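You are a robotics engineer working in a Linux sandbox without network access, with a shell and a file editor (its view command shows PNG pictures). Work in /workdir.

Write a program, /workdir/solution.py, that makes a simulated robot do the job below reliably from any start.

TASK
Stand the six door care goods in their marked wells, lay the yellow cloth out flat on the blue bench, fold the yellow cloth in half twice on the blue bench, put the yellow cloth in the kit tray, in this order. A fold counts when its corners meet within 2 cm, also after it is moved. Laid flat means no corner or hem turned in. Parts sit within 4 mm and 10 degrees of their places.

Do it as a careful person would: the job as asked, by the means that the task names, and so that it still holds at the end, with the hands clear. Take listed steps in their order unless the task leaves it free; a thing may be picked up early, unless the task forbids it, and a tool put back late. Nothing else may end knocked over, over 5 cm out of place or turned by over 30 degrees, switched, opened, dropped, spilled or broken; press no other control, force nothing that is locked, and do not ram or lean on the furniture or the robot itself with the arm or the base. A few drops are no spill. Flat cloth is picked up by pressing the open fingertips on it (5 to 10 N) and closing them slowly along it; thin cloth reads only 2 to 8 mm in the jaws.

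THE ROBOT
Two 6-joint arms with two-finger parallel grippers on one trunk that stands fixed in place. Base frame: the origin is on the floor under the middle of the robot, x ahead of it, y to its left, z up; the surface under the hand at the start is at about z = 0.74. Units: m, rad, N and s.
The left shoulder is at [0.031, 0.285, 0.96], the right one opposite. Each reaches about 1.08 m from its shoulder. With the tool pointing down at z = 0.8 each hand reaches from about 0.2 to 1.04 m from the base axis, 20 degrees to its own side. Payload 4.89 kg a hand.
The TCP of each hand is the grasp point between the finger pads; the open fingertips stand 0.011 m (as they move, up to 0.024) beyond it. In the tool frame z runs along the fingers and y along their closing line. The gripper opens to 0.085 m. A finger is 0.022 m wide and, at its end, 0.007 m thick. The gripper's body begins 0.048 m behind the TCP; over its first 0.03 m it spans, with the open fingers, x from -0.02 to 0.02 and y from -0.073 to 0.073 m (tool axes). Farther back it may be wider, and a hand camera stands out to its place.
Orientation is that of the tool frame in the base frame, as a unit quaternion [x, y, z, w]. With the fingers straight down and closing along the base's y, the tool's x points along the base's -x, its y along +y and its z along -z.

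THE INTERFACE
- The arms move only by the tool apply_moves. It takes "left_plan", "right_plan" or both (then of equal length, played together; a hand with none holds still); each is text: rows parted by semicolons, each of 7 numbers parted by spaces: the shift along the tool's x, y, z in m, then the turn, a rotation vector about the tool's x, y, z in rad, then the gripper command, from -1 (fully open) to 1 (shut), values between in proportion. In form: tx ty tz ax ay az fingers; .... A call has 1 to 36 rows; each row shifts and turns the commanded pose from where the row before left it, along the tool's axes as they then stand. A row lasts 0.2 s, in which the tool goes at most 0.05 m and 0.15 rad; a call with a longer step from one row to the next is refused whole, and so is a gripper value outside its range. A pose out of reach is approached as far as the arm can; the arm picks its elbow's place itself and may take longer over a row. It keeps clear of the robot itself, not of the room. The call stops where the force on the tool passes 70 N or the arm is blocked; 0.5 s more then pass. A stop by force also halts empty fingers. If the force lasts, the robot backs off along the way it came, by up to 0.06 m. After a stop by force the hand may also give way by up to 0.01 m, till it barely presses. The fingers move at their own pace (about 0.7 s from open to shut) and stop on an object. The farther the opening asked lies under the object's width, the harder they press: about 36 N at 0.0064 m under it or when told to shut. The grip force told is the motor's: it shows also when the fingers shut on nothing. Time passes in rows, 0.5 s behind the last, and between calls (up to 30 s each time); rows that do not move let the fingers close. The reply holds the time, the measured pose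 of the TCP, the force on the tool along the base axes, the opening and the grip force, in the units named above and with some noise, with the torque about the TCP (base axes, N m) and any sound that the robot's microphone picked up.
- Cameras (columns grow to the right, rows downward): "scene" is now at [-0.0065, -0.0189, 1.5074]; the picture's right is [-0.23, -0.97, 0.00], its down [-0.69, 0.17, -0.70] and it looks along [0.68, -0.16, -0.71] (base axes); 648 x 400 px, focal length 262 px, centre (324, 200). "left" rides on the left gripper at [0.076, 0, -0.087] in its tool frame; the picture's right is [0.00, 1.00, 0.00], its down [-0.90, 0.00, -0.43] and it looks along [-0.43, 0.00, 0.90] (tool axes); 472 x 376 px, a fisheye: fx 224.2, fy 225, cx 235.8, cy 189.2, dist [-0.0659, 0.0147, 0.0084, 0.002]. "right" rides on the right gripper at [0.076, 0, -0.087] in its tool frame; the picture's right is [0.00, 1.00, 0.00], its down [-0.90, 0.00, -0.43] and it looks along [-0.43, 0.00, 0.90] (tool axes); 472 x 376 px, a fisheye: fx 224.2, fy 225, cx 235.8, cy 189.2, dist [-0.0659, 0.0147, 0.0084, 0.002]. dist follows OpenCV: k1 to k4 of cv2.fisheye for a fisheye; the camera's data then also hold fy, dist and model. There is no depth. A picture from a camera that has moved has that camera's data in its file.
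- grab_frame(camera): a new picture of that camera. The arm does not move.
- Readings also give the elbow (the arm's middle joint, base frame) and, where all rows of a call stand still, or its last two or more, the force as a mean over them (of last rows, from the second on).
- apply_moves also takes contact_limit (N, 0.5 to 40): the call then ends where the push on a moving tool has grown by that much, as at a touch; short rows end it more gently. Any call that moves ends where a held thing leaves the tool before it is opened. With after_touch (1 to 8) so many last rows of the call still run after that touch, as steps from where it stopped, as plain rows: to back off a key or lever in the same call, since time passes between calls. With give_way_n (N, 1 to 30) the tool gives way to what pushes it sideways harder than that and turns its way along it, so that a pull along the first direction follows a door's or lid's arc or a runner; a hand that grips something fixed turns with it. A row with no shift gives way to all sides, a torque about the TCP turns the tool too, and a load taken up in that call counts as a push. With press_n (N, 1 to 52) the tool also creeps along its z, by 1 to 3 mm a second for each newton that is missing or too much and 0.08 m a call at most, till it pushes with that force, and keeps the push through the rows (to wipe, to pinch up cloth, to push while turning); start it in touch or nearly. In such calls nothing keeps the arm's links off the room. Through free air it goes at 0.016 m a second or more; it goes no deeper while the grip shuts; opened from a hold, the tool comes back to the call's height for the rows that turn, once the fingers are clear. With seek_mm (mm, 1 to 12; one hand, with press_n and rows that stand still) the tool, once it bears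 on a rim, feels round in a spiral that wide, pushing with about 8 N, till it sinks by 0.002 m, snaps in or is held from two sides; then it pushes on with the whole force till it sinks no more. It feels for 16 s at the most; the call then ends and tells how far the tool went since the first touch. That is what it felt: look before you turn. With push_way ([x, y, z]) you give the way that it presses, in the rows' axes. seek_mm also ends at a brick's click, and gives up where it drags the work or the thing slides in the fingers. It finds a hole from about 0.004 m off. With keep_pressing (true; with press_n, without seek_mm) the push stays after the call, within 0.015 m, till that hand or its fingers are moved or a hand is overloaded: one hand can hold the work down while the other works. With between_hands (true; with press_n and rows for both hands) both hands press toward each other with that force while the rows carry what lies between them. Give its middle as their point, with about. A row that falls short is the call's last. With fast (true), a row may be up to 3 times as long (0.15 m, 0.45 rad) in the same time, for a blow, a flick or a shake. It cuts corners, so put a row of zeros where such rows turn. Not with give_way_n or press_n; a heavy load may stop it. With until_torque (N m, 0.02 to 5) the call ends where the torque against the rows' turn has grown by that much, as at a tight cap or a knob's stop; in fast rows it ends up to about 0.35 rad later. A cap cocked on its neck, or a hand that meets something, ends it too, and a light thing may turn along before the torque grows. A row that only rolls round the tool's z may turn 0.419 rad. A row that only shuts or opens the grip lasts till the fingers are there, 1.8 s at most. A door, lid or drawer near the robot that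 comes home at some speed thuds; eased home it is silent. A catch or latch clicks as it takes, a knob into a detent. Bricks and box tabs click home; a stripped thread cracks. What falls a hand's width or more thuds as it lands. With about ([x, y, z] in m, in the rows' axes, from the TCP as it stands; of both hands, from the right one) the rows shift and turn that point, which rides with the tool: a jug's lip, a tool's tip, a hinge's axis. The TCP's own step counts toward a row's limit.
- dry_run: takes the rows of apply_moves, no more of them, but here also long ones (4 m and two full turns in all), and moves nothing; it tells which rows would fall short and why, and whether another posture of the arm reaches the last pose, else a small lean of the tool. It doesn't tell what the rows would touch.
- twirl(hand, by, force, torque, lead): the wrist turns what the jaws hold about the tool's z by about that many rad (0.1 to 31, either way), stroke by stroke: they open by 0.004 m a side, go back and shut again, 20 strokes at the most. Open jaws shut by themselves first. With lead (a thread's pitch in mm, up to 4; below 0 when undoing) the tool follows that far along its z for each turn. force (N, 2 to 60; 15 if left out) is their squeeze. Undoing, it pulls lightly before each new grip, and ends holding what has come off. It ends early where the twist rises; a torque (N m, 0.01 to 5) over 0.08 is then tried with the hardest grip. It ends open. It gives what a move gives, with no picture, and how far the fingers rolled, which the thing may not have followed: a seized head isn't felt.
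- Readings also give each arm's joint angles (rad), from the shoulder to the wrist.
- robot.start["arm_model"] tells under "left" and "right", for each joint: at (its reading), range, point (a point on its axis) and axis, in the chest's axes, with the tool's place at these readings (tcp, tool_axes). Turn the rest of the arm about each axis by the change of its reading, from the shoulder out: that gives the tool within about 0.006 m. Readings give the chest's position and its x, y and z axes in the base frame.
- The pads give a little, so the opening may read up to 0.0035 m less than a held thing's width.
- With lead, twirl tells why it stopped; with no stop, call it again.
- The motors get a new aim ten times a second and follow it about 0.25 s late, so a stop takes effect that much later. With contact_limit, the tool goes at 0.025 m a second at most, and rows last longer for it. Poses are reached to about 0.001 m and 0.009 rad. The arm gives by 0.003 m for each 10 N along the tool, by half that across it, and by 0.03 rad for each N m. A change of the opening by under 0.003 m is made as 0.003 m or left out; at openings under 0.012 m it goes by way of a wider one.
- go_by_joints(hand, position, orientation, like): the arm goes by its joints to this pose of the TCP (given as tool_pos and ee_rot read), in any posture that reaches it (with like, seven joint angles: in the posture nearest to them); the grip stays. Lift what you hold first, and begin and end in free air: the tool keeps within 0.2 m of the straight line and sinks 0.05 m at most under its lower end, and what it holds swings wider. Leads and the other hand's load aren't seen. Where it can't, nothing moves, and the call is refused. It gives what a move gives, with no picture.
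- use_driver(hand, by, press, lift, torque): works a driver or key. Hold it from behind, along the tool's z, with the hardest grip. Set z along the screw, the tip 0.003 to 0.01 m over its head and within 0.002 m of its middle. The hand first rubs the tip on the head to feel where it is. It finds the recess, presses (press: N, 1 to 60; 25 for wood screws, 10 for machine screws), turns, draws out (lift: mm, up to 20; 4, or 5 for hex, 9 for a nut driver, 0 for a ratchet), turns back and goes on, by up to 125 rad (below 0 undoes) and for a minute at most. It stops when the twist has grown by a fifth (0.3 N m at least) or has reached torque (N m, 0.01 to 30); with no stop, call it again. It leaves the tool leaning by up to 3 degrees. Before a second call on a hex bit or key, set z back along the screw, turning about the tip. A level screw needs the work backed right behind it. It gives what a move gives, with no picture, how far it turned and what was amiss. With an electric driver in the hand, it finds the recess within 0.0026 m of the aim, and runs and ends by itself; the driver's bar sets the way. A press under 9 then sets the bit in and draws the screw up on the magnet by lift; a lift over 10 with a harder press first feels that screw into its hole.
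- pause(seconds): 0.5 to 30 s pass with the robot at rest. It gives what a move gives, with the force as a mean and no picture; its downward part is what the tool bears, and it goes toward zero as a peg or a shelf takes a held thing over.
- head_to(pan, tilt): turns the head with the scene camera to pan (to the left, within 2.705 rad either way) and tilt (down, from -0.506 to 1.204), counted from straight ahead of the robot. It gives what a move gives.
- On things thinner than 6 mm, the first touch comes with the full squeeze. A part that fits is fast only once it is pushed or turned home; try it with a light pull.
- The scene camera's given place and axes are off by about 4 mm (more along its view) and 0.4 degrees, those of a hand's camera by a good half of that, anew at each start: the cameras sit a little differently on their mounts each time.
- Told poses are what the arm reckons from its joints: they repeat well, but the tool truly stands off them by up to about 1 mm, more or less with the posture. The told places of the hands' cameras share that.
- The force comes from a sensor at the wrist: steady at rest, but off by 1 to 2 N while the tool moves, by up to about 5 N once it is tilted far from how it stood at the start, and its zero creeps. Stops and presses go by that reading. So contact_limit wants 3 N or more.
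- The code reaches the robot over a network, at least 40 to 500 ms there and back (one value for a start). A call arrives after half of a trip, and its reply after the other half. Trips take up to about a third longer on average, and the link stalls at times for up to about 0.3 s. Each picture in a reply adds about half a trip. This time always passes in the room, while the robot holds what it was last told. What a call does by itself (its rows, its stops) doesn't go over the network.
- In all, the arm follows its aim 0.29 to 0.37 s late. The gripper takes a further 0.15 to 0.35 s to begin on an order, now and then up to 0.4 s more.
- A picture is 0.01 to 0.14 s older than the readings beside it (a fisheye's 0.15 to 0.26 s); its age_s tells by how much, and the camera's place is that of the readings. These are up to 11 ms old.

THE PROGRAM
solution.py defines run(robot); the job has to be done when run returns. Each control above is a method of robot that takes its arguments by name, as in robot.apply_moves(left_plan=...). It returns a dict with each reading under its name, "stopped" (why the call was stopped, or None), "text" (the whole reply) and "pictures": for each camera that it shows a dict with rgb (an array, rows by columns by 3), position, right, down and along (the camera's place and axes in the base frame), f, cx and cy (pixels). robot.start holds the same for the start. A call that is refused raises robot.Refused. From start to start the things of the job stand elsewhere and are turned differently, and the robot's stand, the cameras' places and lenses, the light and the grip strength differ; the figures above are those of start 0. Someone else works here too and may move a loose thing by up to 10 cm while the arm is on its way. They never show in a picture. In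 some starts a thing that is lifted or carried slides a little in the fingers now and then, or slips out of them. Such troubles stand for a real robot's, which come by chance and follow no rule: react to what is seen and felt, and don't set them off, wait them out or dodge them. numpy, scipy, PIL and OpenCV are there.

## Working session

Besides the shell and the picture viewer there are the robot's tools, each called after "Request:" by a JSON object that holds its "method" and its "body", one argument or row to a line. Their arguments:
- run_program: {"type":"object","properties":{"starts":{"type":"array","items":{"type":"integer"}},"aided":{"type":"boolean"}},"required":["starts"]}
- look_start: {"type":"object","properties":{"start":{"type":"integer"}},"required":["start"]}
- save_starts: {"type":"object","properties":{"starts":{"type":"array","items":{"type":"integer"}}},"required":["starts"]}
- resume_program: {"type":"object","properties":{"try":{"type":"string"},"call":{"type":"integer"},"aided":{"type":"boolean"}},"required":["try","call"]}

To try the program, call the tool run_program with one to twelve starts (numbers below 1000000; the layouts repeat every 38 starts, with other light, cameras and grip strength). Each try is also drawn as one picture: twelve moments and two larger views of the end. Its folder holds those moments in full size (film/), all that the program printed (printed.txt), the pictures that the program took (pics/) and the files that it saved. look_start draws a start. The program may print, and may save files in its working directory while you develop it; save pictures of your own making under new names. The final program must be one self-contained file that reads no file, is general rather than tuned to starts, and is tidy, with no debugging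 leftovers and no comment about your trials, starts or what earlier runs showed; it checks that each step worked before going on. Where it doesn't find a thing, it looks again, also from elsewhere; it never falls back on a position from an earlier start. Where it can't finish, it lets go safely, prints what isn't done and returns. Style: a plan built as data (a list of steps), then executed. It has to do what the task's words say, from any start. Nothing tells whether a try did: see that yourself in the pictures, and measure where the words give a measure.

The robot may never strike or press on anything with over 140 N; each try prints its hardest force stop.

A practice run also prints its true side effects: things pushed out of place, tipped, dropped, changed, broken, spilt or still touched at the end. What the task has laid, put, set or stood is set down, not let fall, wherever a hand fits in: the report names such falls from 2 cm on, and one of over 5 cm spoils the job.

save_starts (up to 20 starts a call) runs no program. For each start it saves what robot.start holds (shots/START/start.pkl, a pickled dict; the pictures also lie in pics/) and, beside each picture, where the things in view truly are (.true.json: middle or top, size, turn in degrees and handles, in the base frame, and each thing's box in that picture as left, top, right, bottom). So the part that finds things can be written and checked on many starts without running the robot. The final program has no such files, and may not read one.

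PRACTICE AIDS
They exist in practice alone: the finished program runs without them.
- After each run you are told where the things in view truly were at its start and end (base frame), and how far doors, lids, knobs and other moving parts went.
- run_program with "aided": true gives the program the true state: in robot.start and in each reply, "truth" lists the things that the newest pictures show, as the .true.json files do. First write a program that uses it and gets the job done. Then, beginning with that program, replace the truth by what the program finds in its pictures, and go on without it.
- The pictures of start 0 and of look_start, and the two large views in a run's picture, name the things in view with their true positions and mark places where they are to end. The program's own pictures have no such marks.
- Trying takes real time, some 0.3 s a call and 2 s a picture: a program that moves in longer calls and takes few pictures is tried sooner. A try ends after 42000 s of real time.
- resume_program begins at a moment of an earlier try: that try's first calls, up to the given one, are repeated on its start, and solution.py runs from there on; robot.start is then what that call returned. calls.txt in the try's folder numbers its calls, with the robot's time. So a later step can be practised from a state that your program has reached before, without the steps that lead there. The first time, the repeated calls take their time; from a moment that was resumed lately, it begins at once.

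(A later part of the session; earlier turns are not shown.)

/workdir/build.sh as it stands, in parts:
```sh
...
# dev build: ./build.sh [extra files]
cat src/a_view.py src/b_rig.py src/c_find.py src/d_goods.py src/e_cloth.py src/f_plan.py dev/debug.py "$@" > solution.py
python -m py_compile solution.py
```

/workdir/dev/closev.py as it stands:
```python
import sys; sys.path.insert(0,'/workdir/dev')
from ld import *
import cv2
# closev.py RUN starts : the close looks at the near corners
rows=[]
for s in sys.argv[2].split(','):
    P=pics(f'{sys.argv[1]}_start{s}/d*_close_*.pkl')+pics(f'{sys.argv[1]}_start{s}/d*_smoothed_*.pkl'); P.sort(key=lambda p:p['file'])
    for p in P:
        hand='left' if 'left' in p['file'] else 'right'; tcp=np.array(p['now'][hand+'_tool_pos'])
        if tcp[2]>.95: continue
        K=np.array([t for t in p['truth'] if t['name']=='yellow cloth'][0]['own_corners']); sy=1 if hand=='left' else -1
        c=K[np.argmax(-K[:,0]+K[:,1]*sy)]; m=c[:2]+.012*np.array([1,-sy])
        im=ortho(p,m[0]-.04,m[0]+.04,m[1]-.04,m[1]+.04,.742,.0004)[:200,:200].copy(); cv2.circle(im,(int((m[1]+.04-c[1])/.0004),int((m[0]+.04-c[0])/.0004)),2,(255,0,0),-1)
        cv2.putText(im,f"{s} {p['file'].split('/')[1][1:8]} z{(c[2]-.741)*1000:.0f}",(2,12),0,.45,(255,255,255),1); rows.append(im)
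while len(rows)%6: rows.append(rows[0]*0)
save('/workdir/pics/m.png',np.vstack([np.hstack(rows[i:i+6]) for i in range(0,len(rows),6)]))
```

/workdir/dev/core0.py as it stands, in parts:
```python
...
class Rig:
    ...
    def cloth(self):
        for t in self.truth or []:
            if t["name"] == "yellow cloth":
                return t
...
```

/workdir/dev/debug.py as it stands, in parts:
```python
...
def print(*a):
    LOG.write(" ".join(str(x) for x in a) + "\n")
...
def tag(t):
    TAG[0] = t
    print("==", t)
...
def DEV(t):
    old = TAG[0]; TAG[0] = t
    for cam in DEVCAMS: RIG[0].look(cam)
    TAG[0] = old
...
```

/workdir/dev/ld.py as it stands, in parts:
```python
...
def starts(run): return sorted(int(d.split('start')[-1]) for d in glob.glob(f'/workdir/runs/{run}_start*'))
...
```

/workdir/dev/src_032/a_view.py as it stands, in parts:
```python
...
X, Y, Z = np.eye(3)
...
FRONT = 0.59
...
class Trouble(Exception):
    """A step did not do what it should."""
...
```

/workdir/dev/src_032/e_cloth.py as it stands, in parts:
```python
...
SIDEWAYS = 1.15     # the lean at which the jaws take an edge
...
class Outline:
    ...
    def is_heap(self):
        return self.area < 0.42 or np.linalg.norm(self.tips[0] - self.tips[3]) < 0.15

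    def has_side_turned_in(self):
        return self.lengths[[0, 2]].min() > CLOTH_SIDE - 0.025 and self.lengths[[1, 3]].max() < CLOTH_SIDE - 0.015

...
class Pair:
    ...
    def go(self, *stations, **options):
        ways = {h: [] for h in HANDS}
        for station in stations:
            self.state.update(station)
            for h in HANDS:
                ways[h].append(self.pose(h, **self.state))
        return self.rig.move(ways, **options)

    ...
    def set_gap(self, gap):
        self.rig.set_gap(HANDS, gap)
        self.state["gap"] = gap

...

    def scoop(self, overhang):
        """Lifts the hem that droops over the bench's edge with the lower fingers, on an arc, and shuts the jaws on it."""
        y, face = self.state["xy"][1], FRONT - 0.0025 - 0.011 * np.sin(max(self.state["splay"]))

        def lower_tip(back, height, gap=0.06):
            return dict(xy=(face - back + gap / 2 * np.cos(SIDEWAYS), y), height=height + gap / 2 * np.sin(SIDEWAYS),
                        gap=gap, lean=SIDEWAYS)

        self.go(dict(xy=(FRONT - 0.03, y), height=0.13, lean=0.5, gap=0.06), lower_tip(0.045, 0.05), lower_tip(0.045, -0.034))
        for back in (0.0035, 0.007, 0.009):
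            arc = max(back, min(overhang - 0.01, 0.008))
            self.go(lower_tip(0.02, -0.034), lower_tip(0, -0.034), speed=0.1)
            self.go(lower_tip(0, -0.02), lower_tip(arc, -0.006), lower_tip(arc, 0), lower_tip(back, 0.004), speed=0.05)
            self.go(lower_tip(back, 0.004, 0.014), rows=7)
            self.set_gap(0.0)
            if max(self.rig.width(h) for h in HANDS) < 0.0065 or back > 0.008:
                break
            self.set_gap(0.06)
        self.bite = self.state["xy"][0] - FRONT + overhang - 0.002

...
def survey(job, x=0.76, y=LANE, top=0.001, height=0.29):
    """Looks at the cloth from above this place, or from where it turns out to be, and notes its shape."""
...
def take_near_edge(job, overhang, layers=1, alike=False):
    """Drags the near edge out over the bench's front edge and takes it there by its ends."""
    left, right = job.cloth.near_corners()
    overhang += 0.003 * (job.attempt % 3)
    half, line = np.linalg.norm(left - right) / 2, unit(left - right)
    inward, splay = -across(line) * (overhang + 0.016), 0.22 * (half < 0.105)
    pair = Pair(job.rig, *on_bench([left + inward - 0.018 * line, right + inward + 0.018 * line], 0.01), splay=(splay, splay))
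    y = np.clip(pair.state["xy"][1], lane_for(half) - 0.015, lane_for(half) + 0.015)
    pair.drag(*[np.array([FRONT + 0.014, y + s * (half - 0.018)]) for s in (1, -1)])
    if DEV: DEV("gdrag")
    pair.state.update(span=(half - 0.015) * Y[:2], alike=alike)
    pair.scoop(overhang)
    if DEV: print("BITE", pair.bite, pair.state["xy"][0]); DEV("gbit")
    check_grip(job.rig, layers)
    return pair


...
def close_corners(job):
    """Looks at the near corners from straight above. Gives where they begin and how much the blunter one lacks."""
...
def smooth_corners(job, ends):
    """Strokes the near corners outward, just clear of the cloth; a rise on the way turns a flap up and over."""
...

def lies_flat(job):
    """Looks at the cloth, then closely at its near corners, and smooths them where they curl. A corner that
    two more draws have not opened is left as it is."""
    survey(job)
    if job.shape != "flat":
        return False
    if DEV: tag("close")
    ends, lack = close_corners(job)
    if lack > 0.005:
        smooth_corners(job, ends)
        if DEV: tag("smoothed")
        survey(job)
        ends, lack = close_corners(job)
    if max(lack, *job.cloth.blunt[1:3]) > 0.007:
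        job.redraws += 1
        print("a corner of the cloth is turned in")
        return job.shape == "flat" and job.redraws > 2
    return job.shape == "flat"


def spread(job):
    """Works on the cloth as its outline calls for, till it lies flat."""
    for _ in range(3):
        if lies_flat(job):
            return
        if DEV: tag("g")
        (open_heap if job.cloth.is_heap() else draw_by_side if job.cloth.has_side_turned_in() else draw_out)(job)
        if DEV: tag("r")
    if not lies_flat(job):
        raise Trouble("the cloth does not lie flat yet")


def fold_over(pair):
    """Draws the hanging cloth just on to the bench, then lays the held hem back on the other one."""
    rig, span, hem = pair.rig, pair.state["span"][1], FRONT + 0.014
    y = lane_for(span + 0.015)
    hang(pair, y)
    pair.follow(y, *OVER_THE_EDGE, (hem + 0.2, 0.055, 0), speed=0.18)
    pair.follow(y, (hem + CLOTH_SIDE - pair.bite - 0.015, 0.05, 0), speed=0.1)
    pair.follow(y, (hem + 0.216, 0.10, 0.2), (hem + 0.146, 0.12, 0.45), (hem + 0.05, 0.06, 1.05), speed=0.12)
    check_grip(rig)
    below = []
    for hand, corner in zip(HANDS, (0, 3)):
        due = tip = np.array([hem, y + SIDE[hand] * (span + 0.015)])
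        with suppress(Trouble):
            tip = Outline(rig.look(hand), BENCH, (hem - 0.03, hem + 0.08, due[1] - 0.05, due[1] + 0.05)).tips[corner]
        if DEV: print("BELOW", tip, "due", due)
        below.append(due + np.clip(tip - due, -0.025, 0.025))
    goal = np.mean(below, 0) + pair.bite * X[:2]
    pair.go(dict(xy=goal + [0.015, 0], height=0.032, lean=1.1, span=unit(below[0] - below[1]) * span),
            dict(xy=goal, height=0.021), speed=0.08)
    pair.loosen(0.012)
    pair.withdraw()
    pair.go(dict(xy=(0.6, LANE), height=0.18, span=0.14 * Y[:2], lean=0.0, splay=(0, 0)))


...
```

```bash
cd /workdir; export OMP_NUM_THREADS=1; python - <<'E'
p='src/e_cloth.py'; s=open(p).read()
def rep(a,b):
    global s
    assert s.count(a)==1,(s.count(a),a); s=s.replace(a,b)
rep('''    def scoop(self, overhang):
        """Lifts the hem that droops over the bench's edge with the lower fingers, on an arc, and shuts the jaws on it."""
        y, face = self.state["xy"][1], FRONT - 0.0025 - 0.011 * np.sin(max(self.state["splay"]))

        def lower_tip(back, height, gap=0.06):
            return dict(xy=(face - back + gap / 2 * np.cos(SIDEWAYS), y), height=height + gap / 2 * np.sin(SIDEWAYS),
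                        gap=gap, lean=SIDEWAYS)
''','''    def scoop(self, overhang, comb):
        """Lifts the hem that droops over the bench's edge with the lower fingers, on an arc, and shuts the jaws on it.
        Half shut, they first run outward along it by comb, which lays curled corners out."""
        y, span, face = self.state["xy"][1], self.state["span"], FRONT - 0.0025 - 0.011 * np.sin(max(self.state["splay"]))

        def lower_tip(back, height, gap=0.06):
            return dict(xy=(face - back + gap / 2 * np.cos(SIDEWAYS), y), height=height + gap / 2 * np.sin(SIDEWAYS),
                        span=span - comb * Y[:2], gap=gap, lean=SIDEWAYS)
''')
rep('''rows=7)
            self.set_gap(0.0)
''','''rows=7)
            if comb:
                self.set_gap(0.007)
                self.go(dict(span=span), speed=0.02)
            self.set_gap(0.0)
''')
rep("pair.scoop(overhang)","pair.scoop(overhang, 0.014 * (layers == 1 and half > 0.12))")
a=s.index("def lies_flat"); b=s.index("def fold_over")
s=s[:a]+'''def lies_flat(job):
    """Looks at the cloth, then closely at its near corners, and smooths them where they curl. A corner that
    three more draws have not opened is left as it is."""
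    survey(job)
    if job.shape != "flat":
        return False
    if DEV: tag("close")
    ends, lack = close_corners(job)
    if lack > 0.007:
        smooth_corners(job, ends)
        if DEV: tag("smoothed")
        survey(job)
        ends, lack = close_corners(job)
    sharp = max(lack - 0.002 * bool(job.redraws), *(job.cloth.blunt[1:3] - 0.0025)) < 0.0045
    if not sharp:
        print("a corner of the cloth is not flat")
    return job.shape == "flat" and (sharp or job.redraws > 2)


def spread(job):
    """Works on the cloth as its outline calls for, till it lies flat."""
    for _ in range(3):
        if lies_flat(job):
            return
        job.redraws += job.shape == "flat"
        if DEV: tag("g")
        (open_heap if job.cloth.is_heap() else draw_by_side if job.cloth.has_side_turned_in() else draw_out)(job)
        if DEV: tag("r")
    if not lies_flat(job):
        raise Trouble("the cloth does not lie flat yet")


'''+s[b:]
open(p,'w').write(s)
E
python dev/fake2.py cloth | grep -v heap; grep -h -B3 "corner of the cloth" runs/032_start67/log.txt | cut -c1-200 | head; for s in 58 67 68; do grep -E "^(==|CLOTH r|OUTLINE|CLOSE|BITE)" runs/032_start$s/log.txt | sed -n '/== spread/,/== gf1/p' | grep -E "CLOTH|OUTLINE" | cut -c1-150; echo; done
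```

```text
-0.33 draw_out 30
-0.33 first_fold 42
-0.33 turn_lengthwise ARMS 0.035 [0.58, -0.119, 0.785] [0.902, -0.119, 0.785]
-0.33 turn_lengthwise ARMS 0.04 [0.58, -0.121, 0.792] [0.902, -0.121, 0.792]
-0.33 turn_lengthwise 46
-0.33 second_fold 42
-0.33 stow REACHleft 0.009 [0.848, -0.265, 0.936]
-0.33 stow REACHleft 0.011 [0.848, -0.265, 0.906]
-0.33 stow 38
-0.23 draw_out 30
-0.23 first_fold 42
-0.23 turn_lengthwise ARMS 0.035 [0.58, -0.119, 0.785] [0.902, -0.119, 0.785]
-0.23 turn_lengthwise ARMS 0.04 [0.58, -0.121, 0.792] [0.902, -0.121, 0.792]
-0.23 turn_lengthwise 46
-0.23 second_fold 42
-0.23 stow 37
side 0.605 -0.24 -0.2 ARMS 0.041 [0.645, -0.133, 0.912] [0.832, -0.188, 0.912]
CLOTH smoothed [[0.894, 0.055, 0.741], [0.891, -0.237, 0.746], [0.596, -0.241, 0.741], [0.602, 0.048, 0.75]] 0.75 0.98
CLOTH smoothed [[0.894, 0.055, 0.741], [0.891, -0.237, 0.746], [0.596, -0.241, 0.741], [0.602, 0.048, 0.75]] 0.75 0.98
CLOSE [[0.6052, 0.0484], [0.5973, -0.2379]] [0.008  0.0007]
a corner of the cloth is turned in
--
CLOTH smoothed [[0.894, 0.055, 0.741], [0.891, -0.237, 0.746], [0.596, -0.241, 0.741], [0.602, 0.048, 0.75]] 0.75 0.98
CLOTH smoothed [[0.894, 0.055, 0.741], [0.891, -0.237, 0.746], [0.596, -0.241, 0.741], [0.602, 0.048, 0.75]] 0.75 0.98
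CLOSE [[0.6049, 0.0483], [0.5974, -0.238]] [0.0079 0.0007]
a corner of the cloth is turned in
OUTLINE area 0.288 len [0.1563 0.2052 0.2549 0.0789] blunt [0.0031 0.003  0.0606 0.0008] waves [0.0247 0.0643 0.0733 0.0066] corners [[0.792, 0.022], 
OUTLINE area 0.279 len [0.1531 0.2144 0.2545 0.0752] blunt [0.0018 0.0042 0.0711 0.0019] waves [0.0222 0.064  0.077  0.0106] corners [[0.789, 0.013], 
CLOTH r [[0.855, -0.012, 0.749], [0.896, -0.209, 0.749], [0.663, -0.215, 0.741], [0.732, 0.028, 0.741]] 0.783 0.56
OUTLINE area 0.584 len [0.2051 0.1966 0.2441 0.2355] blunt [0.0226 0.0191 0.0036 0.0067] waves [0.0277 0.0397 0.0043 0.0184] corners [[0.675, 0.02], [
CLOTH r [[0.62, 0.09, 0.741], [0.604, -0.195, 0.741], [0.897, -0.216, 0.741], [0.907, 0.062, 0.741]] 0.759 0.95
OUTLINE area 0.988 len [0.2946 0.2761 0.2969 0.2903] blunt [0.0068 0.0027 0.0009 0.0049] waves [0.0024 0.0063 0.0009 0.0028] corners [[0.616, 0.092], 
CLOTH r [[0.894, 0.055, 0.746], [0.89, -0.237, 0.742], [0.594, -0.237, 0.741], [0.602, 0.057, 0.743]] 0.747 1.0
OUTLINE area 1.022 len [0.2962 0.2898 0.2933 0.2967] blunt [0.0045 0.0006 0.0008 0.0032] waves [0.0027 0.0034 0.002  0.0013] corners [[0.599, 0.06], [

OUTLINE area 0.296 len [0.0197 0.2012 0.324  0.2587] blunt [0.0202 0.0033 0.0501 0.0664] waves [0.024  0.0504 0.0201 0.0387] corners [[0.997, 0.052], 
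OUTLINE area 0.28 len [0.0142 0.2039 0.3206 0.2118] blunt [0.0108 0.0009 0.0646 0.0581] waves [0.0229 0.0717 0.0201 0.0362] corners [[0.959, 0.04], [0
CLOTH r [[0.869, 0.016, 0.741], [0.864, -0.232, 0.744], [0.689, -0.199, 0.741], [0.704, -0.01, 0.773]] 0.773 0.5
OUTLINE area 0.508 len [0.1943 0.1911 0.1843 0.239 ] blunt [0.0143 0.0091 0.0039 0.0034] waves [0.1044 0.0289 0.0818 0.0059] corners [[0.687, 0.011], 
CLOTH r [[0.629, 0.06, 0.741], [0.619, -0.226, 0.741], [0.905, -0.234, 0.741], [0.913, 0.03, 0.741]] 0.756 0.94
OUTLINE area 0.968 len [0.2904 0.2744 0.2898 0.2919] blunt [0.0028 0.0071 0.0014 0.0075] waves [0.0011 0.0038 0.0055 0.0017] corners [[0.631, 0.062], 
CLOTH r [[0.894, 0.055, 0.741], [0.891, -0.237, 0.746], [0.596, -0.241, 0.741], [0.605, 0.045, 0.75]] 0.75 0.98
OUTLINE area 1.013 len [0.2936 0.2899 0.2926 0.2945] blunt [0.0065 0.0011 0.0012 0.0032] waves [0.001  0.0057 0.0018 0.0025] corners [[0.598, 0.054], 
OUTLINE area 1.013 len [0.2929 0.2898 0.2931 0.2945] blunt [0.0039 0.0004 0.0013 0.0035] waves [0.001  0.0056 0.0019 0.0027] corners [[0.599, 0.054], 
OUTLINE area 1.013 len [0.2927 0.2902 0.2934 0.2938] blunt [0.0032 0.0011 0.0011 0.0033] waves [0.0009 0.0054 0.0009 0.0028] corners [[0.598, 0.054], 
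OUTLINE area 1.012 len [0.2922 0.2899 0.2939 0.2942] blunt [0.0033 0.0008 0.0012 0.0034] waves [0.001  0.0044 0.0018 0.0032] corners [[0.599, 0.054], 
OUTLINE area 1.012 len [0.2932 0.2899 0.2927 0.2941] blunt [0.0036 0.001  0.0011 0.003 ] waves [0.001  0.0056 0.0018 0.0024] corners [[0.598, 0.054], 
CLOTH r [[0.6, 0.058, 0.741], [0.6, -0.236, 0.741], [0.895, -0.243, 0.744], [0.897, 0.051, 0.741]] 0.747 1.0
OUTLINE area 1.017 len [0.2968 0.2941 0.2932 0.2884] blunt [0.0015 0.0042 0.0019 0.0028] waves [0.003  0.0029 0.0015 0.0013] corners [[0.6, 0.054], [0

OUTLINE area 0.317 len [0.1796 0.1973 0.2459 0.0912] blunt [0.0113 0.0017 0.0434 0.0044] waves [0.037  0.0868 0.0238 0.1007] corners [[0.762, 0.069], 
OUTLINE area 0.296 len [0.1755 0.2009 0.2433 0.0822] blunt [0.0078 0.0013 0.0505 0.0042] waves [0.0347 0.0733 0.0252 0.0917] corners [[0.76, 0.057], [
CLOTH r [[0.856, -0.021, 0.751], [0.86, -0.15, 0.755], [0.704, -0.242, 0.741], [0.753, -0.018, 0.741]] 0.786 0.45
OUTLINE area 0.459 len [0.1833 0.1534 0.2531 0.2555] blunt [0.0536 0.0004 0.0287 0.0085] waves [0.0544 0.0635 0.0031 0.0887] corners [[0.642, 0.005], 
CLOTH r [[0.622, -0.027, 0.743], [0.612, -0.17, 0.755], [0.9, -0.203, 0.741], [0.85, 0.058, 0.741]] 0.759 0.76
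OUTLINE area 0.774 len [0.2911 0.2327 0.2935 0.2134] blunt [0.0026 0.0136 0.0014 0.0027] waves [0.023  0.0021 0.0033 0.0035] corners [[0.623, 0.042], 
CLOTH r [[0.641, 0.05, 0.741], [0.88, 0.048, 0.759], [0.877, -0.239, 0.745], [0.642, -0.238, 0.741]] 0.759 0.89
OUTLINE area 0.914 len [0.2651 0.2936 0.2659 0.2912] blunt [0.0063 0.0007 0.0029 0.0063] waves [0.0016 0.0011 0.002  0.0022] corners [[0.636, 0.05], [
OUTLINE area 0.916 len [0.2652 0.2928 0.2671 0.2914] blunt [0.0064 0.0007 0.0034 0.0062] waves [0.0025 0.001  0.0021 0.0023] corners [[0.635, 0.05], [
OUTLINE area 0.914 len [0.2651 0.2935 0.266  0.2914] blunt [0.0065 0.0007 0.0029 0.007 ] waves [0.0023 0.0011 0.002  0.0022] corners [[0.635, 0.05], [
CLOTH r [[0.911, 0.051, 0.742], [0.62, 0.062, 0.75], [0.607, -0.229, 0.741], [0.901, -0.24, 0.742]] 0.75 1.0
OUTLINE area 1.02 len [0.2914 0.2923 0.2965 0.295 ] blunt [0.0006 0.0019 0.0032 0.0041] waves [0.0021 0.0015 0.0009 0.0017] corners [[0.619, 0.064], [
```

```bash
cd /workdir; export OMP_NUM_THREADS=1; python - <<'E'
p='src/e_cloth.py'; s=open(p).read()
a="    sharp = max(lack - 0.002 * bool(job.redraws), *(job.cloth.blunt[1:3] - 0.0025)) < 0.0045\n"
assert a in s
s=s.replace(a,"    sharp = lack < (0.007 if job.redraws else 0.0045) and job.cloth.blunt[1:3].max() < 0.007\n")
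open(p,'w').write(s)
E
cat > final.sh <<'E'
#!/bin/sh
# final build: the sources without their DEV lines
cat src/a_view.py src/b_rig.py src/c_find.py src/d_goods.py src/e_cloth.py src/f_plan.py | grep -v "^ *if DEV:" > "${1:-solution.py}"
python -m py_compile "${1:-solution.py}"
E
chmod +x final.sh; ./final.sh /tmp/final.py; wc /tmp/final.py; grep -n -E "DEV|KNOWN|tag\(" /tmp/final.py; python -m pyflakes /tmp/final.py 2>&1 | head -3; ./build.sh; rm -rf dev/src_033; cp -r src dev/src_033
```

```text
 1293  7801 61587 /tmp/final.py
python3.13: No module named pyflakes
```

Request:
{"method": "run_program", "body": {
  "starts": [65,51,48,44,50,52,53,70,75,74,71,66],
  "aided": true
}}

```text
start 65: the program ran to its end; ended at 846 s after 471 calls; force stops 0; side effects: none; picture: runs/033_start65/film.png
truly, at the start (base frame, m): white wax stick middle [0.811, 0.25, 0.767], turned -149.0 degrees; beige wax stick middle [0.669, 0.294, 0.767], turned -56.0 degrees; red wax stick middle [0.661, 0.146, 0.767], turned -128.0 degrees; brown wax stick middle [0.736, 0.448, 0.767], turned -40.0 degrees; door oil bottle middle [0.822, 0.178, 0.78], turned 3.0 degrees; green wax tin middle [0.727, 0.149, 0.757], turned -30.0 degrees; yellow cloth middle [0.847, -0.071, 0.757], its own corners [[0.784, 0.017, 0.741], [0.748, -0.043, 0.748], [0.925, -0.131, 0.742], [0.91, -0.011, 0.741]], 30% lying open; blue bench top [0.84, -0.08, 0.74], turned -90.0 degrees; kit tray top [0.762, -0.33, 0.746], turned -90.0 degrees; care kit leaflet middle [0.985, 0.299, 0.873], turned -91.0 degrees; kit tray middle [0.795, -0.33, 0.755], turned -90.0 degrees
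truly, at the end (base frame, m): white wax stick middle [0.902, -0.237, 0.773], turned -149.0 degrees; beige wax stick middle [0.902, -0.268, 0.773], turned -54.0 degrees; red wax stick middle [0.902, -0.299, 0.773], turned -127.0 degrees; brown wax stick middle [0.902, -0.33, 0.773], turned -36.0 degrees; door oil bottle middle [0.902, -0.367, 0.786], turned 4.0 degrees; green wax tin middle [0.9, -0.415, 0.763], turned -28.0 degrees; yellow cloth middle [0.756, -0.333, 0.749], its own corners [[0.687, -0.405, 0.749], [0.685, -0.399, 0.747], [0.684, -0.4, 0.747], [0.686, -0.405, 0.748]], 27% lying open; blue bench top [0.84, -0.08, 0.74], turned -90.0 degrees; kit tray top [0.762, -0.331, 0.746], turned -90.0 degrees; kit tray middle [0.795, -0.331, 0.755], turned -90.0 degrees; care kit leaflet middle [0.985, 0.299, 0.873], turned -91.0 degrees

start 51: the program ran to its end; ended at 951 s after 511 calls; force stops 0; side effects: none; picture: runs/033_start51/film.png
truly, at the start (base frame, m): white wax stick middle [0.761, 0.402, 0.767], turned 139.0 degrees; beige wax stick middle [0.81, 0.428, 0.767], turned 87.0 degrees; red wax stick middle [0.682, 0.432, 0.767], turned 37.0 degrees; brown wax stick middle [0.777, 0.187, 0.767], turned -73.0 degrees; door oil bottle middle [0.68, 0.171, 0.78], turned -125.0 degrees; green wax tin middle [0.81, 0.283, 0.757], turned -81.0 degrees; yellow cloth middle [0.832, -0.074, 0.758], its own corners [[0.752, -0.033, 0.741], [0.743, -0.12, 0.75], [0.918, -0.076, 0.741], [0.824, -0.001, 0.741]], 26% lying open; blue bench top [0.84, -0.08, 0.74], turned -90.0 degrees; kit tray top [0.762, -0.33, 0.746], turned -90.0 degrees; care kit leaflet middle [0.988, 0.305, 0.873], turned -89.0 degrees; kit tray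 middle [0.795, -0.33, 0.755], turned -90.0 degrees
truly, at the end (base frame, m): white wax stick middle [0.901, -0.237, 0.773], turned 133.0 degrees; beige wax stick middle [0.901, -0.268, 0.773], turned 77.0 degrees; red wax stick middle [0.901, -0.299, 0.773], turned 39.0 degrees; brown wax stick middle [0.901, -0.33, 0.773], turned 18.0 degrees; door oil bottle middle [0.901, -0.367, 0.786], turned -122.0 degrees; green wax tin middle [0.899, -0.415, 0.763], turned -82.0 degrees; yellow cloth middle [0.752, -0.329, 0.749], its own corners [[0.688, -0.405, 0.75], [0.682, -0.397, 0.747], [0.683, -0.399, 0.747], [0.685, -0.403, 0.747]], 27% lying open; blue bench top [0.84, -0.08, 0.74], turned -90.0 degrees; kit tray top [0.761, -0.33, 0.746], turned -90.0 degrees; kit tray middle [0.794, -0.33, 0.755], turned -90.0 degrees; care kit leaflet middle [0.988, 0.305, 0.873], turned -89.0 degrees

start 48: the program ran to its end; ended at 1059 s after 520 calls; force stops 0; side effects: none; picture: runs/033_start48/film.png
truly, at the start (base frame, m): white wax stick middle [0.806, 0.315, 0.767], turned 145.0 degrees; beige wax stick middle [0.769, 0.24, 0.767], turned -91.0 degrees; red wax stick middle [0.794, 0.16, 0.767], turned -28.0 degrees; brown wax stick middle [0.762, 0.352, 0.767], turned 165.0 degrees; door oil bottle middle [0.703, 0.177, 0.78], turned -31.0 degrees; green wax tin middle [0.731, 0.41, 0.757], turned 13.0 degrees; yellow cloth middle [0.808, -0.048, 0.755], its own corners [[0.723, 0.003, 0.741], [0.705, -0.078, 0.751], [0.885, -0.07, 0.741], [0.923, 0.024, 0.741]], 31% lying open; blue bench top [0.84, -0.08, 0.74], turned -90.0 degrees; kit tray top [0.762, -0.33, 0.746], turned -90.0 degrees; kit tray middle [0.795,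 -0.33, 0.755], turned -90.0 degrees; care kit leaflet middle [0.987, 0.3, 0.873], turned -90.0 degrees
truly, at the end (base frame, m): white wax stick middle [0.902, -0.236, 0.773], turned 151.0 degrees; beige wax stick middle [0.902, -0.268, 0.773], turned -91.0 degrees; red wax stick middle [0.902, -0.298, 0.773], turned -24.0 degrees; brown wax stick middle [0.902, -0.329, 0.773], turned 164.0 degrees; door oil bottle middle [0.902, -0.366, 0.786], turned -30.0 degrees; green wax tin middle [0.899, -0.414, 0.763], turned 9.0 degrees; yellow cloth middle [0.757, -0.332, 0.749], its own corners [[0.684, -0.403, 0.748], [0.686, -0.399, 0.749], [0.688, -0.401, 0.747], [0.686, -0.4, 0.747]], 25% lying open; blue bench top [0.84, -0.08, 0.74], turned -90.0 degrees; kit tray top [0.762, -0.329, 0.746], turned -90.0 degrees; kit tray middle [0.795, -0.329, 0.755], turned -90.0 degrees; care kit leaflet middle [0.987, 0.3, 0.873], turned -90.0 degrees

start 44: the program ran to its end; ended at 983 s after 450 calls; force stops 0; side effects: none; picture: runs/033_start44/film.png
truly, at the start (base frame, m): white wax stick middle [0.641, 0.253, 0.767], turned -125.0 degrees; beige wax stick middle [0.845, 0.302, 0.767], turned 173.0 degrees; red wax stick middle [0.698, 0.157, 0.767], turned -52.0 degrees; brown wax stick middle [0.732, 0.301, 0.767], turned 48.0 degrees; door oil bottle middle [0.84, 0.136, 0.78], turned -47.0 degrees; green wax tin middle [0.806, 0.383, 0.757], turned -6.0 degrees; yellow cloth middle [0.776, -0.054, 0.757], its own corners [[0.72, 0.011, 0.741], [0.675, -0.03, 0.755], [0.845, -0.099, 0.741], [0.847, 0.01, 0.741]], 30% lying open; kit tray top [0.762, -0.33, 0.746], turned -90.0 degrees; kit tray middle [0.795, -0.33,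 0.755], turned -90.0 degrees
truly, at the end (base frame, m): white wax stick middle [0.9, -0.236, 0.773], turned -125.0 degrees; beige wax stick middle [0.898, -0.267, 0.773], turned 173.0 degrees; red wax stick middle [0.899, -0.297, 0.773], turned -52.0 degrees; brown wax stick middle [0.898, -0.328, 0.773], turned 47.0 degrees; door oil bottle middle [0.9, -0.365, 0.786], turned -46.0 degrees; green wax tin middle [0.9, -0.412, 0.763], turned -7.0 degrees; yellow cloth middle [0.755, -0.328, 0.749], its own corners [[0.688, -0.4, 0.749], [0.685, -0.394, 0.747], [0.683, -0.395, 0.747], [0.686, -0.4, 0.748]], 27% lying open; blue bench top [0.84, -0.08, 0.74], turned -90.0 degrees; kit tray top [0.76, -0.33, 0.746], turned -90.0 degrees; kit tray middle [0.793, -0.33, 0.755], turned -90.0 degrees; care kit leaflet middle [0.987, 0.295, 0.873], turned -89.0 degrees

start 50: the program ran to its end; ended at 1086 s after 580 calls; force stops 0; side effects: none; picture: runs/033_start50/film.png
truly, at the start (base frame, m): white wax stick middle [0.758, 0.427, 0.767], turned -10.0 degrees; beige wax stick middle [0.708, 0.171, 0.767], turned 99.0 degrees; red wax stick middle [0.846, 0.144, 0.767], turned -57.0 degrees; brown wax stick middle [0.829, 0.437, 0.767], turned -154.0 degrees; door oil bottle middle [0.848, 0.195, 0.78], turned -13.0 degrees; green wax tin middle [0.711, 0.279, 0.757], turned -48.0 degrees; yellow cloth middle [0.838, -0.074, 0.755], its own corners [[0.781, -0.032, 0.741], [0.746, -0.087, 0.75], [0.926, -0.108, 0.741], [0.862, 0.012, 0.741]], 27% lying open; blue bench top [0.84, -0.08, 0.74], turned -90.0 degrees; kit tray top [0.762, -0.33, 0.746], turned -90.0 degrees; kit tray middle [0.795, -0.33, 0.755], turned -90.0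 degrees
truly, at the end (base frame, m): white wax stick middle [0.902, -0.235, 0.773], turned -6.0 degrees; beige wax stick middle [0.903, -0.266, 0.773], turned 101.0 degrees; red wax stick middle [0.903, -0.297, 0.773], turned -55.0 degrees; brown wax stick middle [0.903, -0.328, 0.773], turned -152.0 degrees; door oil bottle middle [0.903, -0.365, 0.786], turned -15.0 degrees; green wax tin middle [0.9, -0.413, 0.763], turned -46.0 degrees; yellow cloth middle [0.752, -0.329, 0.749], its own corners [[0.686, -0.402, 0.752], [0.685, -0.404, 0.752], [0.68, -0.398, 0.748], [0.68, -0.395, 0.747]], 27% lying open; blue bench top [0.84, -0.08, 0.74], turned -90.0 degrees; kit tray top [0.763, -0.328, 0.746], turned -90.0 degrees; kit tray middle [0.796, -0.328, 0.755], turned -90.0 degrees; care kit leaflet middle [0.987, 0.3, 0.873], turned -90.0 degrees

start 52: the program ran to its end; ended at 853 s after 452 calls; force stops 0; side effects: none; picture: runs/033_start52/film.png
truly, at the start (base frame, m): white wax stick middle [0.734, 0.342, 0.767], turned 137.0 degrees; beige wax stick middle [0.632, 0.123, 0.767], turned -149.0 degrees; red wax stick middle [0.858, 0.394, 0.767], turned -150.0 degrees; brown wax stick middle [0.67, 0.282, 0.767], turned 32.0 degrees; door oil bottle middle [0.739, 0.265, 0.78], turned 9.0 degrees; green wax tin middle [0.74, 0.439, 0.757], turned 16.0 degrees; yellow cloth middle [0.779, -0.078, 0.758], its own corners [[0.709, -0.018, 0.741], [0.684, -0.1, 0.754], [0.861, -0.094, 0.741], [0.807, 0.011, 0.741]], 25% lying open; blue bench top [0.84, -0.08, 0.74], turned -90.0 degrees; kit tray top [0.762, -0.33, 0.746], turned -90.0 degrees; kit tray middle [0.795, -0.33, 0.755], turned -90.0 degrees
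truly, at the end (base frame, m): white wax stick middle [0.902, -0.24, 0.773], turned 136.0 degrees; beige wax stick middle [0.902, -0.271, 0.773], turned -161.0 degrees; red wax stick middle [0.901, -0.302, 0.773], turned -151.0 degrees; brown wax stick middle [0.901, -0.333, 0.773], turned 30.0 degrees; door oil bottle middle [0.901, -0.37, 0.786], turned 11.0 degrees; green wax tin middle [0.898, -0.417, 0.763], turned 14.0 degrees; yellow cloth middle [0.756, -0.333, 0.749], its own corners [[0.685, -0.405, 0.751], [0.693, -0.405, 0.747], [0.688, -0.405, 0.748], [0.686, -0.405, 0.749]], 26% lying open; blue bench top [0.84, -0.08, 0.74], turned -90.0 degrees; kit tray top [0.761, -0.332, 0.746], turned -91.0 degrees; kit tray middle [0.794, -0.332, 0.755], turned -91.0 degrees; care kit leaflet middle [0.987, 0.3, 0.873], turned -90.0 degrees

start 53: the program ran to its end; ended at 1072 s after 538 calls; force stops 0; side effects: none; picture: runs/033_start53/film.png
truly, at the start (base frame, m): white wax stick middle [0.781, 0.293, 0.767], turned -174.0 degrees; beige wax stick middle [0.783, 0.2, 0.767], turned 16.0 degrees; red wax stick middle [0.837, 0.458, 0.767], turned -28.0 degrees; brown wax stick middle [0.858, 0.241, 0.767], turned -33.0 degrees; door oil bottle middle [0.768, 0.089, 0.78], turned -169.0 degrees; green wax tin middle [0.731, 0.392, 0.757], turned 10.0 degrees; yellow cloth middle [0.825, -0.052, 0.756], its own corners [[0.743, -0.012, 0.741], [0.721, -0.067, 0.751], [0.909, -0.068, 0.741], [0.894, 0.037, 0.741]], 30% lying open; blue bench top [0.84, -0.08, 0.74], turned -90.0 degrees; kit tray top [0.762, -0.33, 0.746], turned -90.0 degrees; kit tray middle [0.795, -0.33, 0.755], turned -90.0 degrees
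truly, at the end (base frame, m): white wax stick middle [0.903, -0.237, 0.773], turned -173.0 degrees; beige wax stick middle [0.903, -0.268, 0.773], turned 11.0 degrees; red wax stick middle [0.903, -0.299, 0.773], turned -28.0 degrees; brown wax stick middle [0.903, -0.33, 0.773], turned -31.0 degrees; door oil bottle middle [0.903, -0.368, 0.786], turned -170.0 degrees; green wax tin middle [0.9, -0.415, 0.763], turned 7.0 degrees; yellow cloth middle [0.756, -0.331, 0.749], its own corners [[0.69, -0.403, 0.748], [0.683, -0.398, 0.747], [0.686, -0.402, 0.747], [0.687, -0.401, 0.75]], 27% lying open; blue bench top [0.84, -0.08, 0.74], turned -90.0 degrees; kit tray top [0.763, -0.33, 0.746], turned -90.0 degrees; kit tray middle [0.796, -0.33, 0.755], turned -90.0 degrees; care kit leaflet middle [0.987, 0.3, 0.873], turned -90.0 degrees

start 70: the program ran to its end; ended at 949 s after 502 calls; force stops 0; side effects: none; picture: runs/033_start70/film.png
truly, at the start (base frame, m): white wax stick middle [0.787, 0.106, 0.767], turned 51.0 degrees; beige wax stick middle [0.714, 0.165, 0.767], turned 109.0 degrees; red wax stick middle [0.808, 0.214, 0.767], turned 30.0 degrees; brown wax stick middle [0.767, 0.375, 0.767], turned -141.0 degrees; door oil bottle middle [0.706, 0.374, 0.78], turned 59.0 degrees; green wax tin middle [0.691, 0.311, 0.757], turned 65.0 degrees; yellow cloth middle [0.828, -0.05, 0.757], its own corners [[0.759, -0.002, 0.741], [0.727, -0.063, 0.75], [0.914, -0.089, 0.741], [0.836, 0.017, 0.752]], 30% lying open; blue bench top [0.84, -0.08, 0.74], turned -90.0 degrees; kit tray top [0.762, -0.33, 0.746], turned -90.0 degrees; kit tray middle [0.795, -0.33, 0.755], turned -90.0 degrees
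truly, at the end (base frame, m): white wax stick middle [0.902, -0.238, 0.773], turned 46.0 degrees; beige wax stick middle [0.902, -0.269, 0.773], turned 110.0 degrees; red wax stick middle [0.902, -0.3, 0.773], turned 32.0 degrees; brown wax stick middle [0.902, -0.331, 0.773], turned -140.0 degrees; door oil bottle middle [0.902, -0.368, 0.786], turned 60.0 degrees; green wax tin middle [0.899, -0.415, 0.763], turned 63.0 degrees; yellow cloth middle [0.756, -0.333, 0.749], its own corners [[0.681, -0.403, 0.749], [0.686, -0.397, 0.75], [0.684, -0.401, 0.747], [0.684, -0.401, 0.748]], 26% lying open; blue bench top [0.84, -0.08, 0.74], turned -90.0 degrees; kit tray top [0.762, -0.33, 0.746], turned -90.0 degrees; kit tray middle [0.795, -0.33, 0.755], turned -90.0 degrees; care kit leaflet middle [0.966, 0.294, 0.873], turned -85.0 degrees

start 75: the program ran to its end; ended at 976 s after 489 calls; force stops 0; side effects: none; picture: runs/033_start75/film.png
truly, at the start (base frame, m): white wax stick middle [0.754, 0.413, 0.767], turned 34.0 degrees; beige wax stick middle [0.794, 0.298, 0.767], turned 69.0 degrees; red wax stick middle [0.662, 0.283, 0.767], turned 88.0 degrees; brown wax stick middle [0.698, 0.463, 0.767], turned -149.0 degrees; door oil bottle middle [0.749, 0.136, 0.78], turned -93.0 degrees; green wax tin middle [0.689, 0.227, 0.757], turned 41.0 degrees; yellow cloth middle [0.795, -0.054, 0.756], its own corners [[0.715, 0.005, 0.741], [0.699, -0.073, 0.749], [0.888, -0.096, 0.741], [0.837, 0.044, 0.741]], 28% lying open; kit tray top [0.762, -0.33, 0.746], turned -90.0 degrees; kit tray middle [0.795, -0.33, 0.755], turned -90.0 degrees; care kit leaflet middle [0.959, 0.305, 0.873], turned -92.0 degrees
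truly, at the end (base frame, m): white wax stick middle [0.902, -0.239, 0.773], turned 39.0 degrees; beige wax stick middle [0.902, -0.27, 0.773], turned 66.0 degrees; red wax stick middle [0.902, -0.3, 0.773], turned 88.0 degrees; brown wax stick middle [0.902, -0.332, 0.773], turned -158.0 degrees; door oil bottle middle [0.901, -0.369, 0.786], turned -96.0 degrees; green wax tin middle [0.9, -0.416, 0.763], turned 43.0 degrees; yellow cloth middle [0.755, -0.33, 0.749], its own corners [[0.684, -0.403, 0.749], [0.686, -0.4, 0.748], [0.685, -0.403, 0.747], [0.689, -0.401, 0.75]], 27% lying open; blue bench top [0.84, -0.08, 0.74], turned -90.0 degrees; kit tray top [0.762, -0.331, 0.746], turned -90.0 degrees; kit tray middle [0.795, -0.331, 0.755], turned -90.0 degrees; care kit leaflet middle [0.959, 0.305, 0.873], turned -92.0 degrees

start 74: the program ran to its end; ended at 818 s after 457 calls; force stops 0; side effects: none; picture: runs/033_start74/film.png
truly, at the start (base frame, m): white wax stick middle [0.725, 0.39, 0.767], turned 84.0 degrees; beige wax stick middle [0.661, 0.415, 0.767], turned -130.0 degrees; red wax stick middle [0.844, 0.344, 0.767], turned -139.0 degrees; brown wax stick middle [0.7, 0.229, 0.767], turned -139.0 degrees; door oil bottle middle [0.786, 0.442, 0.78], turned 154.0 degrees; green wax tin middle [0.768, 0.329, 0.757], turned -34.0 degrees; yellow cloth middle [0.875, -0.027, 0.755], its own corners [[0.805, 0.032, 0.741], [0.779, -0.057, 0.75], [0.972, -0.076, 0.741], [0.909, 0.049, 0.742]], 29% lying open; blue bench top [0.84, -0.08, 0.74], turned -90.0 degrees; kit tray top [0.762, -0.33, 0.746], turned -90.0 degrees; kit tray middle [0.795, -0.33, 0.755], turned -90.0 degrees; care kit leaflet middle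 [0.987, 0.3, 0.873], turned -90.0 degrees
truly, at the end (base frame, m): white wax stick middle [0.902, -0.235, 0.773], turned 80.0 degrees; beige wax stick middle [0.902, -0.267, 0.773], turned -134.0 degrees; red wax stick middle [0.902, -0.297, 0.773], turned -132.0 degrees; brown wax stick middle [0.901, -0.329, 0.773], turned -138.0 degrees; door oil bottle middle [0.901, -0.366, 0.786], turned 150.0 degrees; green wax tin middle [0.899, -0.413, 0.763], turned -31.0 degrees; yellow cloth middle [0.759, -0.323, 0.751], its own corners [[0.7, -0.399, 0.75], [0.766, -0.277, 0.746], [0.683, -0.406, 0.747], [0.684, -0.401, 0.748]], 28% lying open; blue bench top [0.84, -0.08, 0.74], turned -90.0 degrees; kit tray top [0.761, -0.328, 0.746], turned -90.0 degrees; kit tray middle [0.794, -0.328, 0.755], turned -90.0 degrees; care kit leaflet middle [0.987, 0.3, 0.873], turned -90.0 degrees

start 71: the program ran to its end; ended at 827 s after 463 calls; force stops 0; side effects: none; picture: runs/033_start71/film.png
truly, at the start (base frame, m): white wax stick middle [0.73, 0.447, 0.767], turned 11.0 degrees; beige wax stick middle [0.824, 0.372, 0.767], turned -149.0 degrees; red wax stick middle [0.822, 0.119, 0.767], turned 31.0 degrees; brown wax stick middle [0.79, 0.475, 0.767], turned 110.0 degrees; door oil bottle middle [0.665, 0.318, 0.78], turned -148.0 degrees; green wax tin middle [0.741, 0.211, 0.757], turned -18.0 degrees; yellow cloth middle [0.831, -0.056, 0.757], its own corners [[0.783, 0.01, 0.741], [0.732, -0.042, 0.75], [0.896, -0.121, 0.741], [0.873, 0.027, 0.747]], 29% lying open; blue bench top [0.84, -0.08, 0.74], turned -90.0 degrees; kit tray top [0.762, -0.33, 0.746], turned -90.0 degrees; kit tray middle [0.795, -0.33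, 0.755], turned -90.0 degrees; care kit leaflet middle [0.98, 0.295, 0.873], turned -92.0 degrees
truly, at the end (base frame, m): white wax stick middle [0.902, -0.237, 0.773], turned 15.0 degrees; beige wax stick middle [0.902, -0.268, 0.773], turned -151.0 degrees; red wax stick middle [0.902, -0.299, 0.773], turned 34.0 degrees; brown wax stick middle [0.902, -0.33, 0.773], turned 113.0 degrees; door oil bottle middle [0.902, -0.367, 0.786], turned -144.0 degrees; green wax tin middle [0.899, -0.414, 0.763], turned -16.0 degrees; yellow cloth middle [0.759, -0.331, 0.749], its own corners [[0.69, -0.404, 0.749], [0.696, -0.404, 0.747], [0.69, -0.404, 0.747], [0.691, -0.403, 0.748]], 25% lying open; blue bench top [0.84, -0.08, 0.74], turned -90.0 degrees; kit tray top [0.762, -0.329, 0.746], turned -90.0 degrees; kit tray middle [0.795, -0.329, 0.755], turned -90.0 degrees; care kit leaflet middle [0.98, 0.295, 0.873], turned -92.0 degrees

start 66: the program ran to its end; ended at 899 s after 455 calls; force stops 0; side effects: none; picture: runs/033_start66/film.png
truly, at the start (base frame, m): white wax stick middle [0.728, 0.287, 0.767], turned 119.0 degrees; beige wax stick middle [0.697, 0.203, 0.767], turned 116.0 degrees; red wax stick middle [0.778, 0.223, 0.767], turned 100.0 degrees; brown wax stick middle [0.838, 0.471, 0.767], turned 140.0 degrees; door oil bottle middle [0.779, 0.358, 0.78], turned 82.0 degrees; green wax tin middle [0.768, 0.161, 0.757], turned -65.0 degrees; yellow cloth middle [0.886, -0.021, 0.756], its own corners [[0.802, 0.039, 0.741], [0.791, -0.041, 0.749], [0.985, -0.041, 0.741], [0.892, 0.061, 0.741]], 27% lying open; blue bench top [0.84, -0.03, 0.74], turned -90.0 degrees; kit tray top [0.762, -0.28, 0.746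], turned -90.0 degrees; care kit leaflet middle [0.979, 0.349, 0.873], turned -91.0 degrees; kit tray middle [0.795, -0.28, 0.755], turned -90.0 degrees
truly, at the end (base frame, m): white wax stick middle [0.9, -0.186, 0.773], turned 117.0 degrees; beige wax stick middle [0.9, -0.217, 0.773], turned 107.0 degrees; red wax stick middle [0.9, -0.248, 0.773], turned 96.0 degrees; brown wax stick middle [0.9, -0.279, 0.773], turned 136.0 degrees; door oil bottle middle [0.9, -0.316, 0.786], turned 84.0 degrees; green wax tin middle [0.897, -0.363, 0.763], turned -63.0 degrees; yellow cloth middle [0.755, -0.279, 0.749], its own corners [[0.687, -0.35, 0.749], [0.691, -0.352, 0.747], [0.687, -0.351, 0.747], [0.687, -0.351, 0.748]], 27% lying open; blue bench top [0.84, -0.03, 0.74], turned -90.0 degrees; kit tray top [0.76, -0.279, 0.746], turned -90.0 degrees; kit tray middle [0.793, -0.279, 0.755], turned -90.0 degrees; care kit leaflet middle [0.979, 0.349, 0.873], turned -91.0 degrees
```

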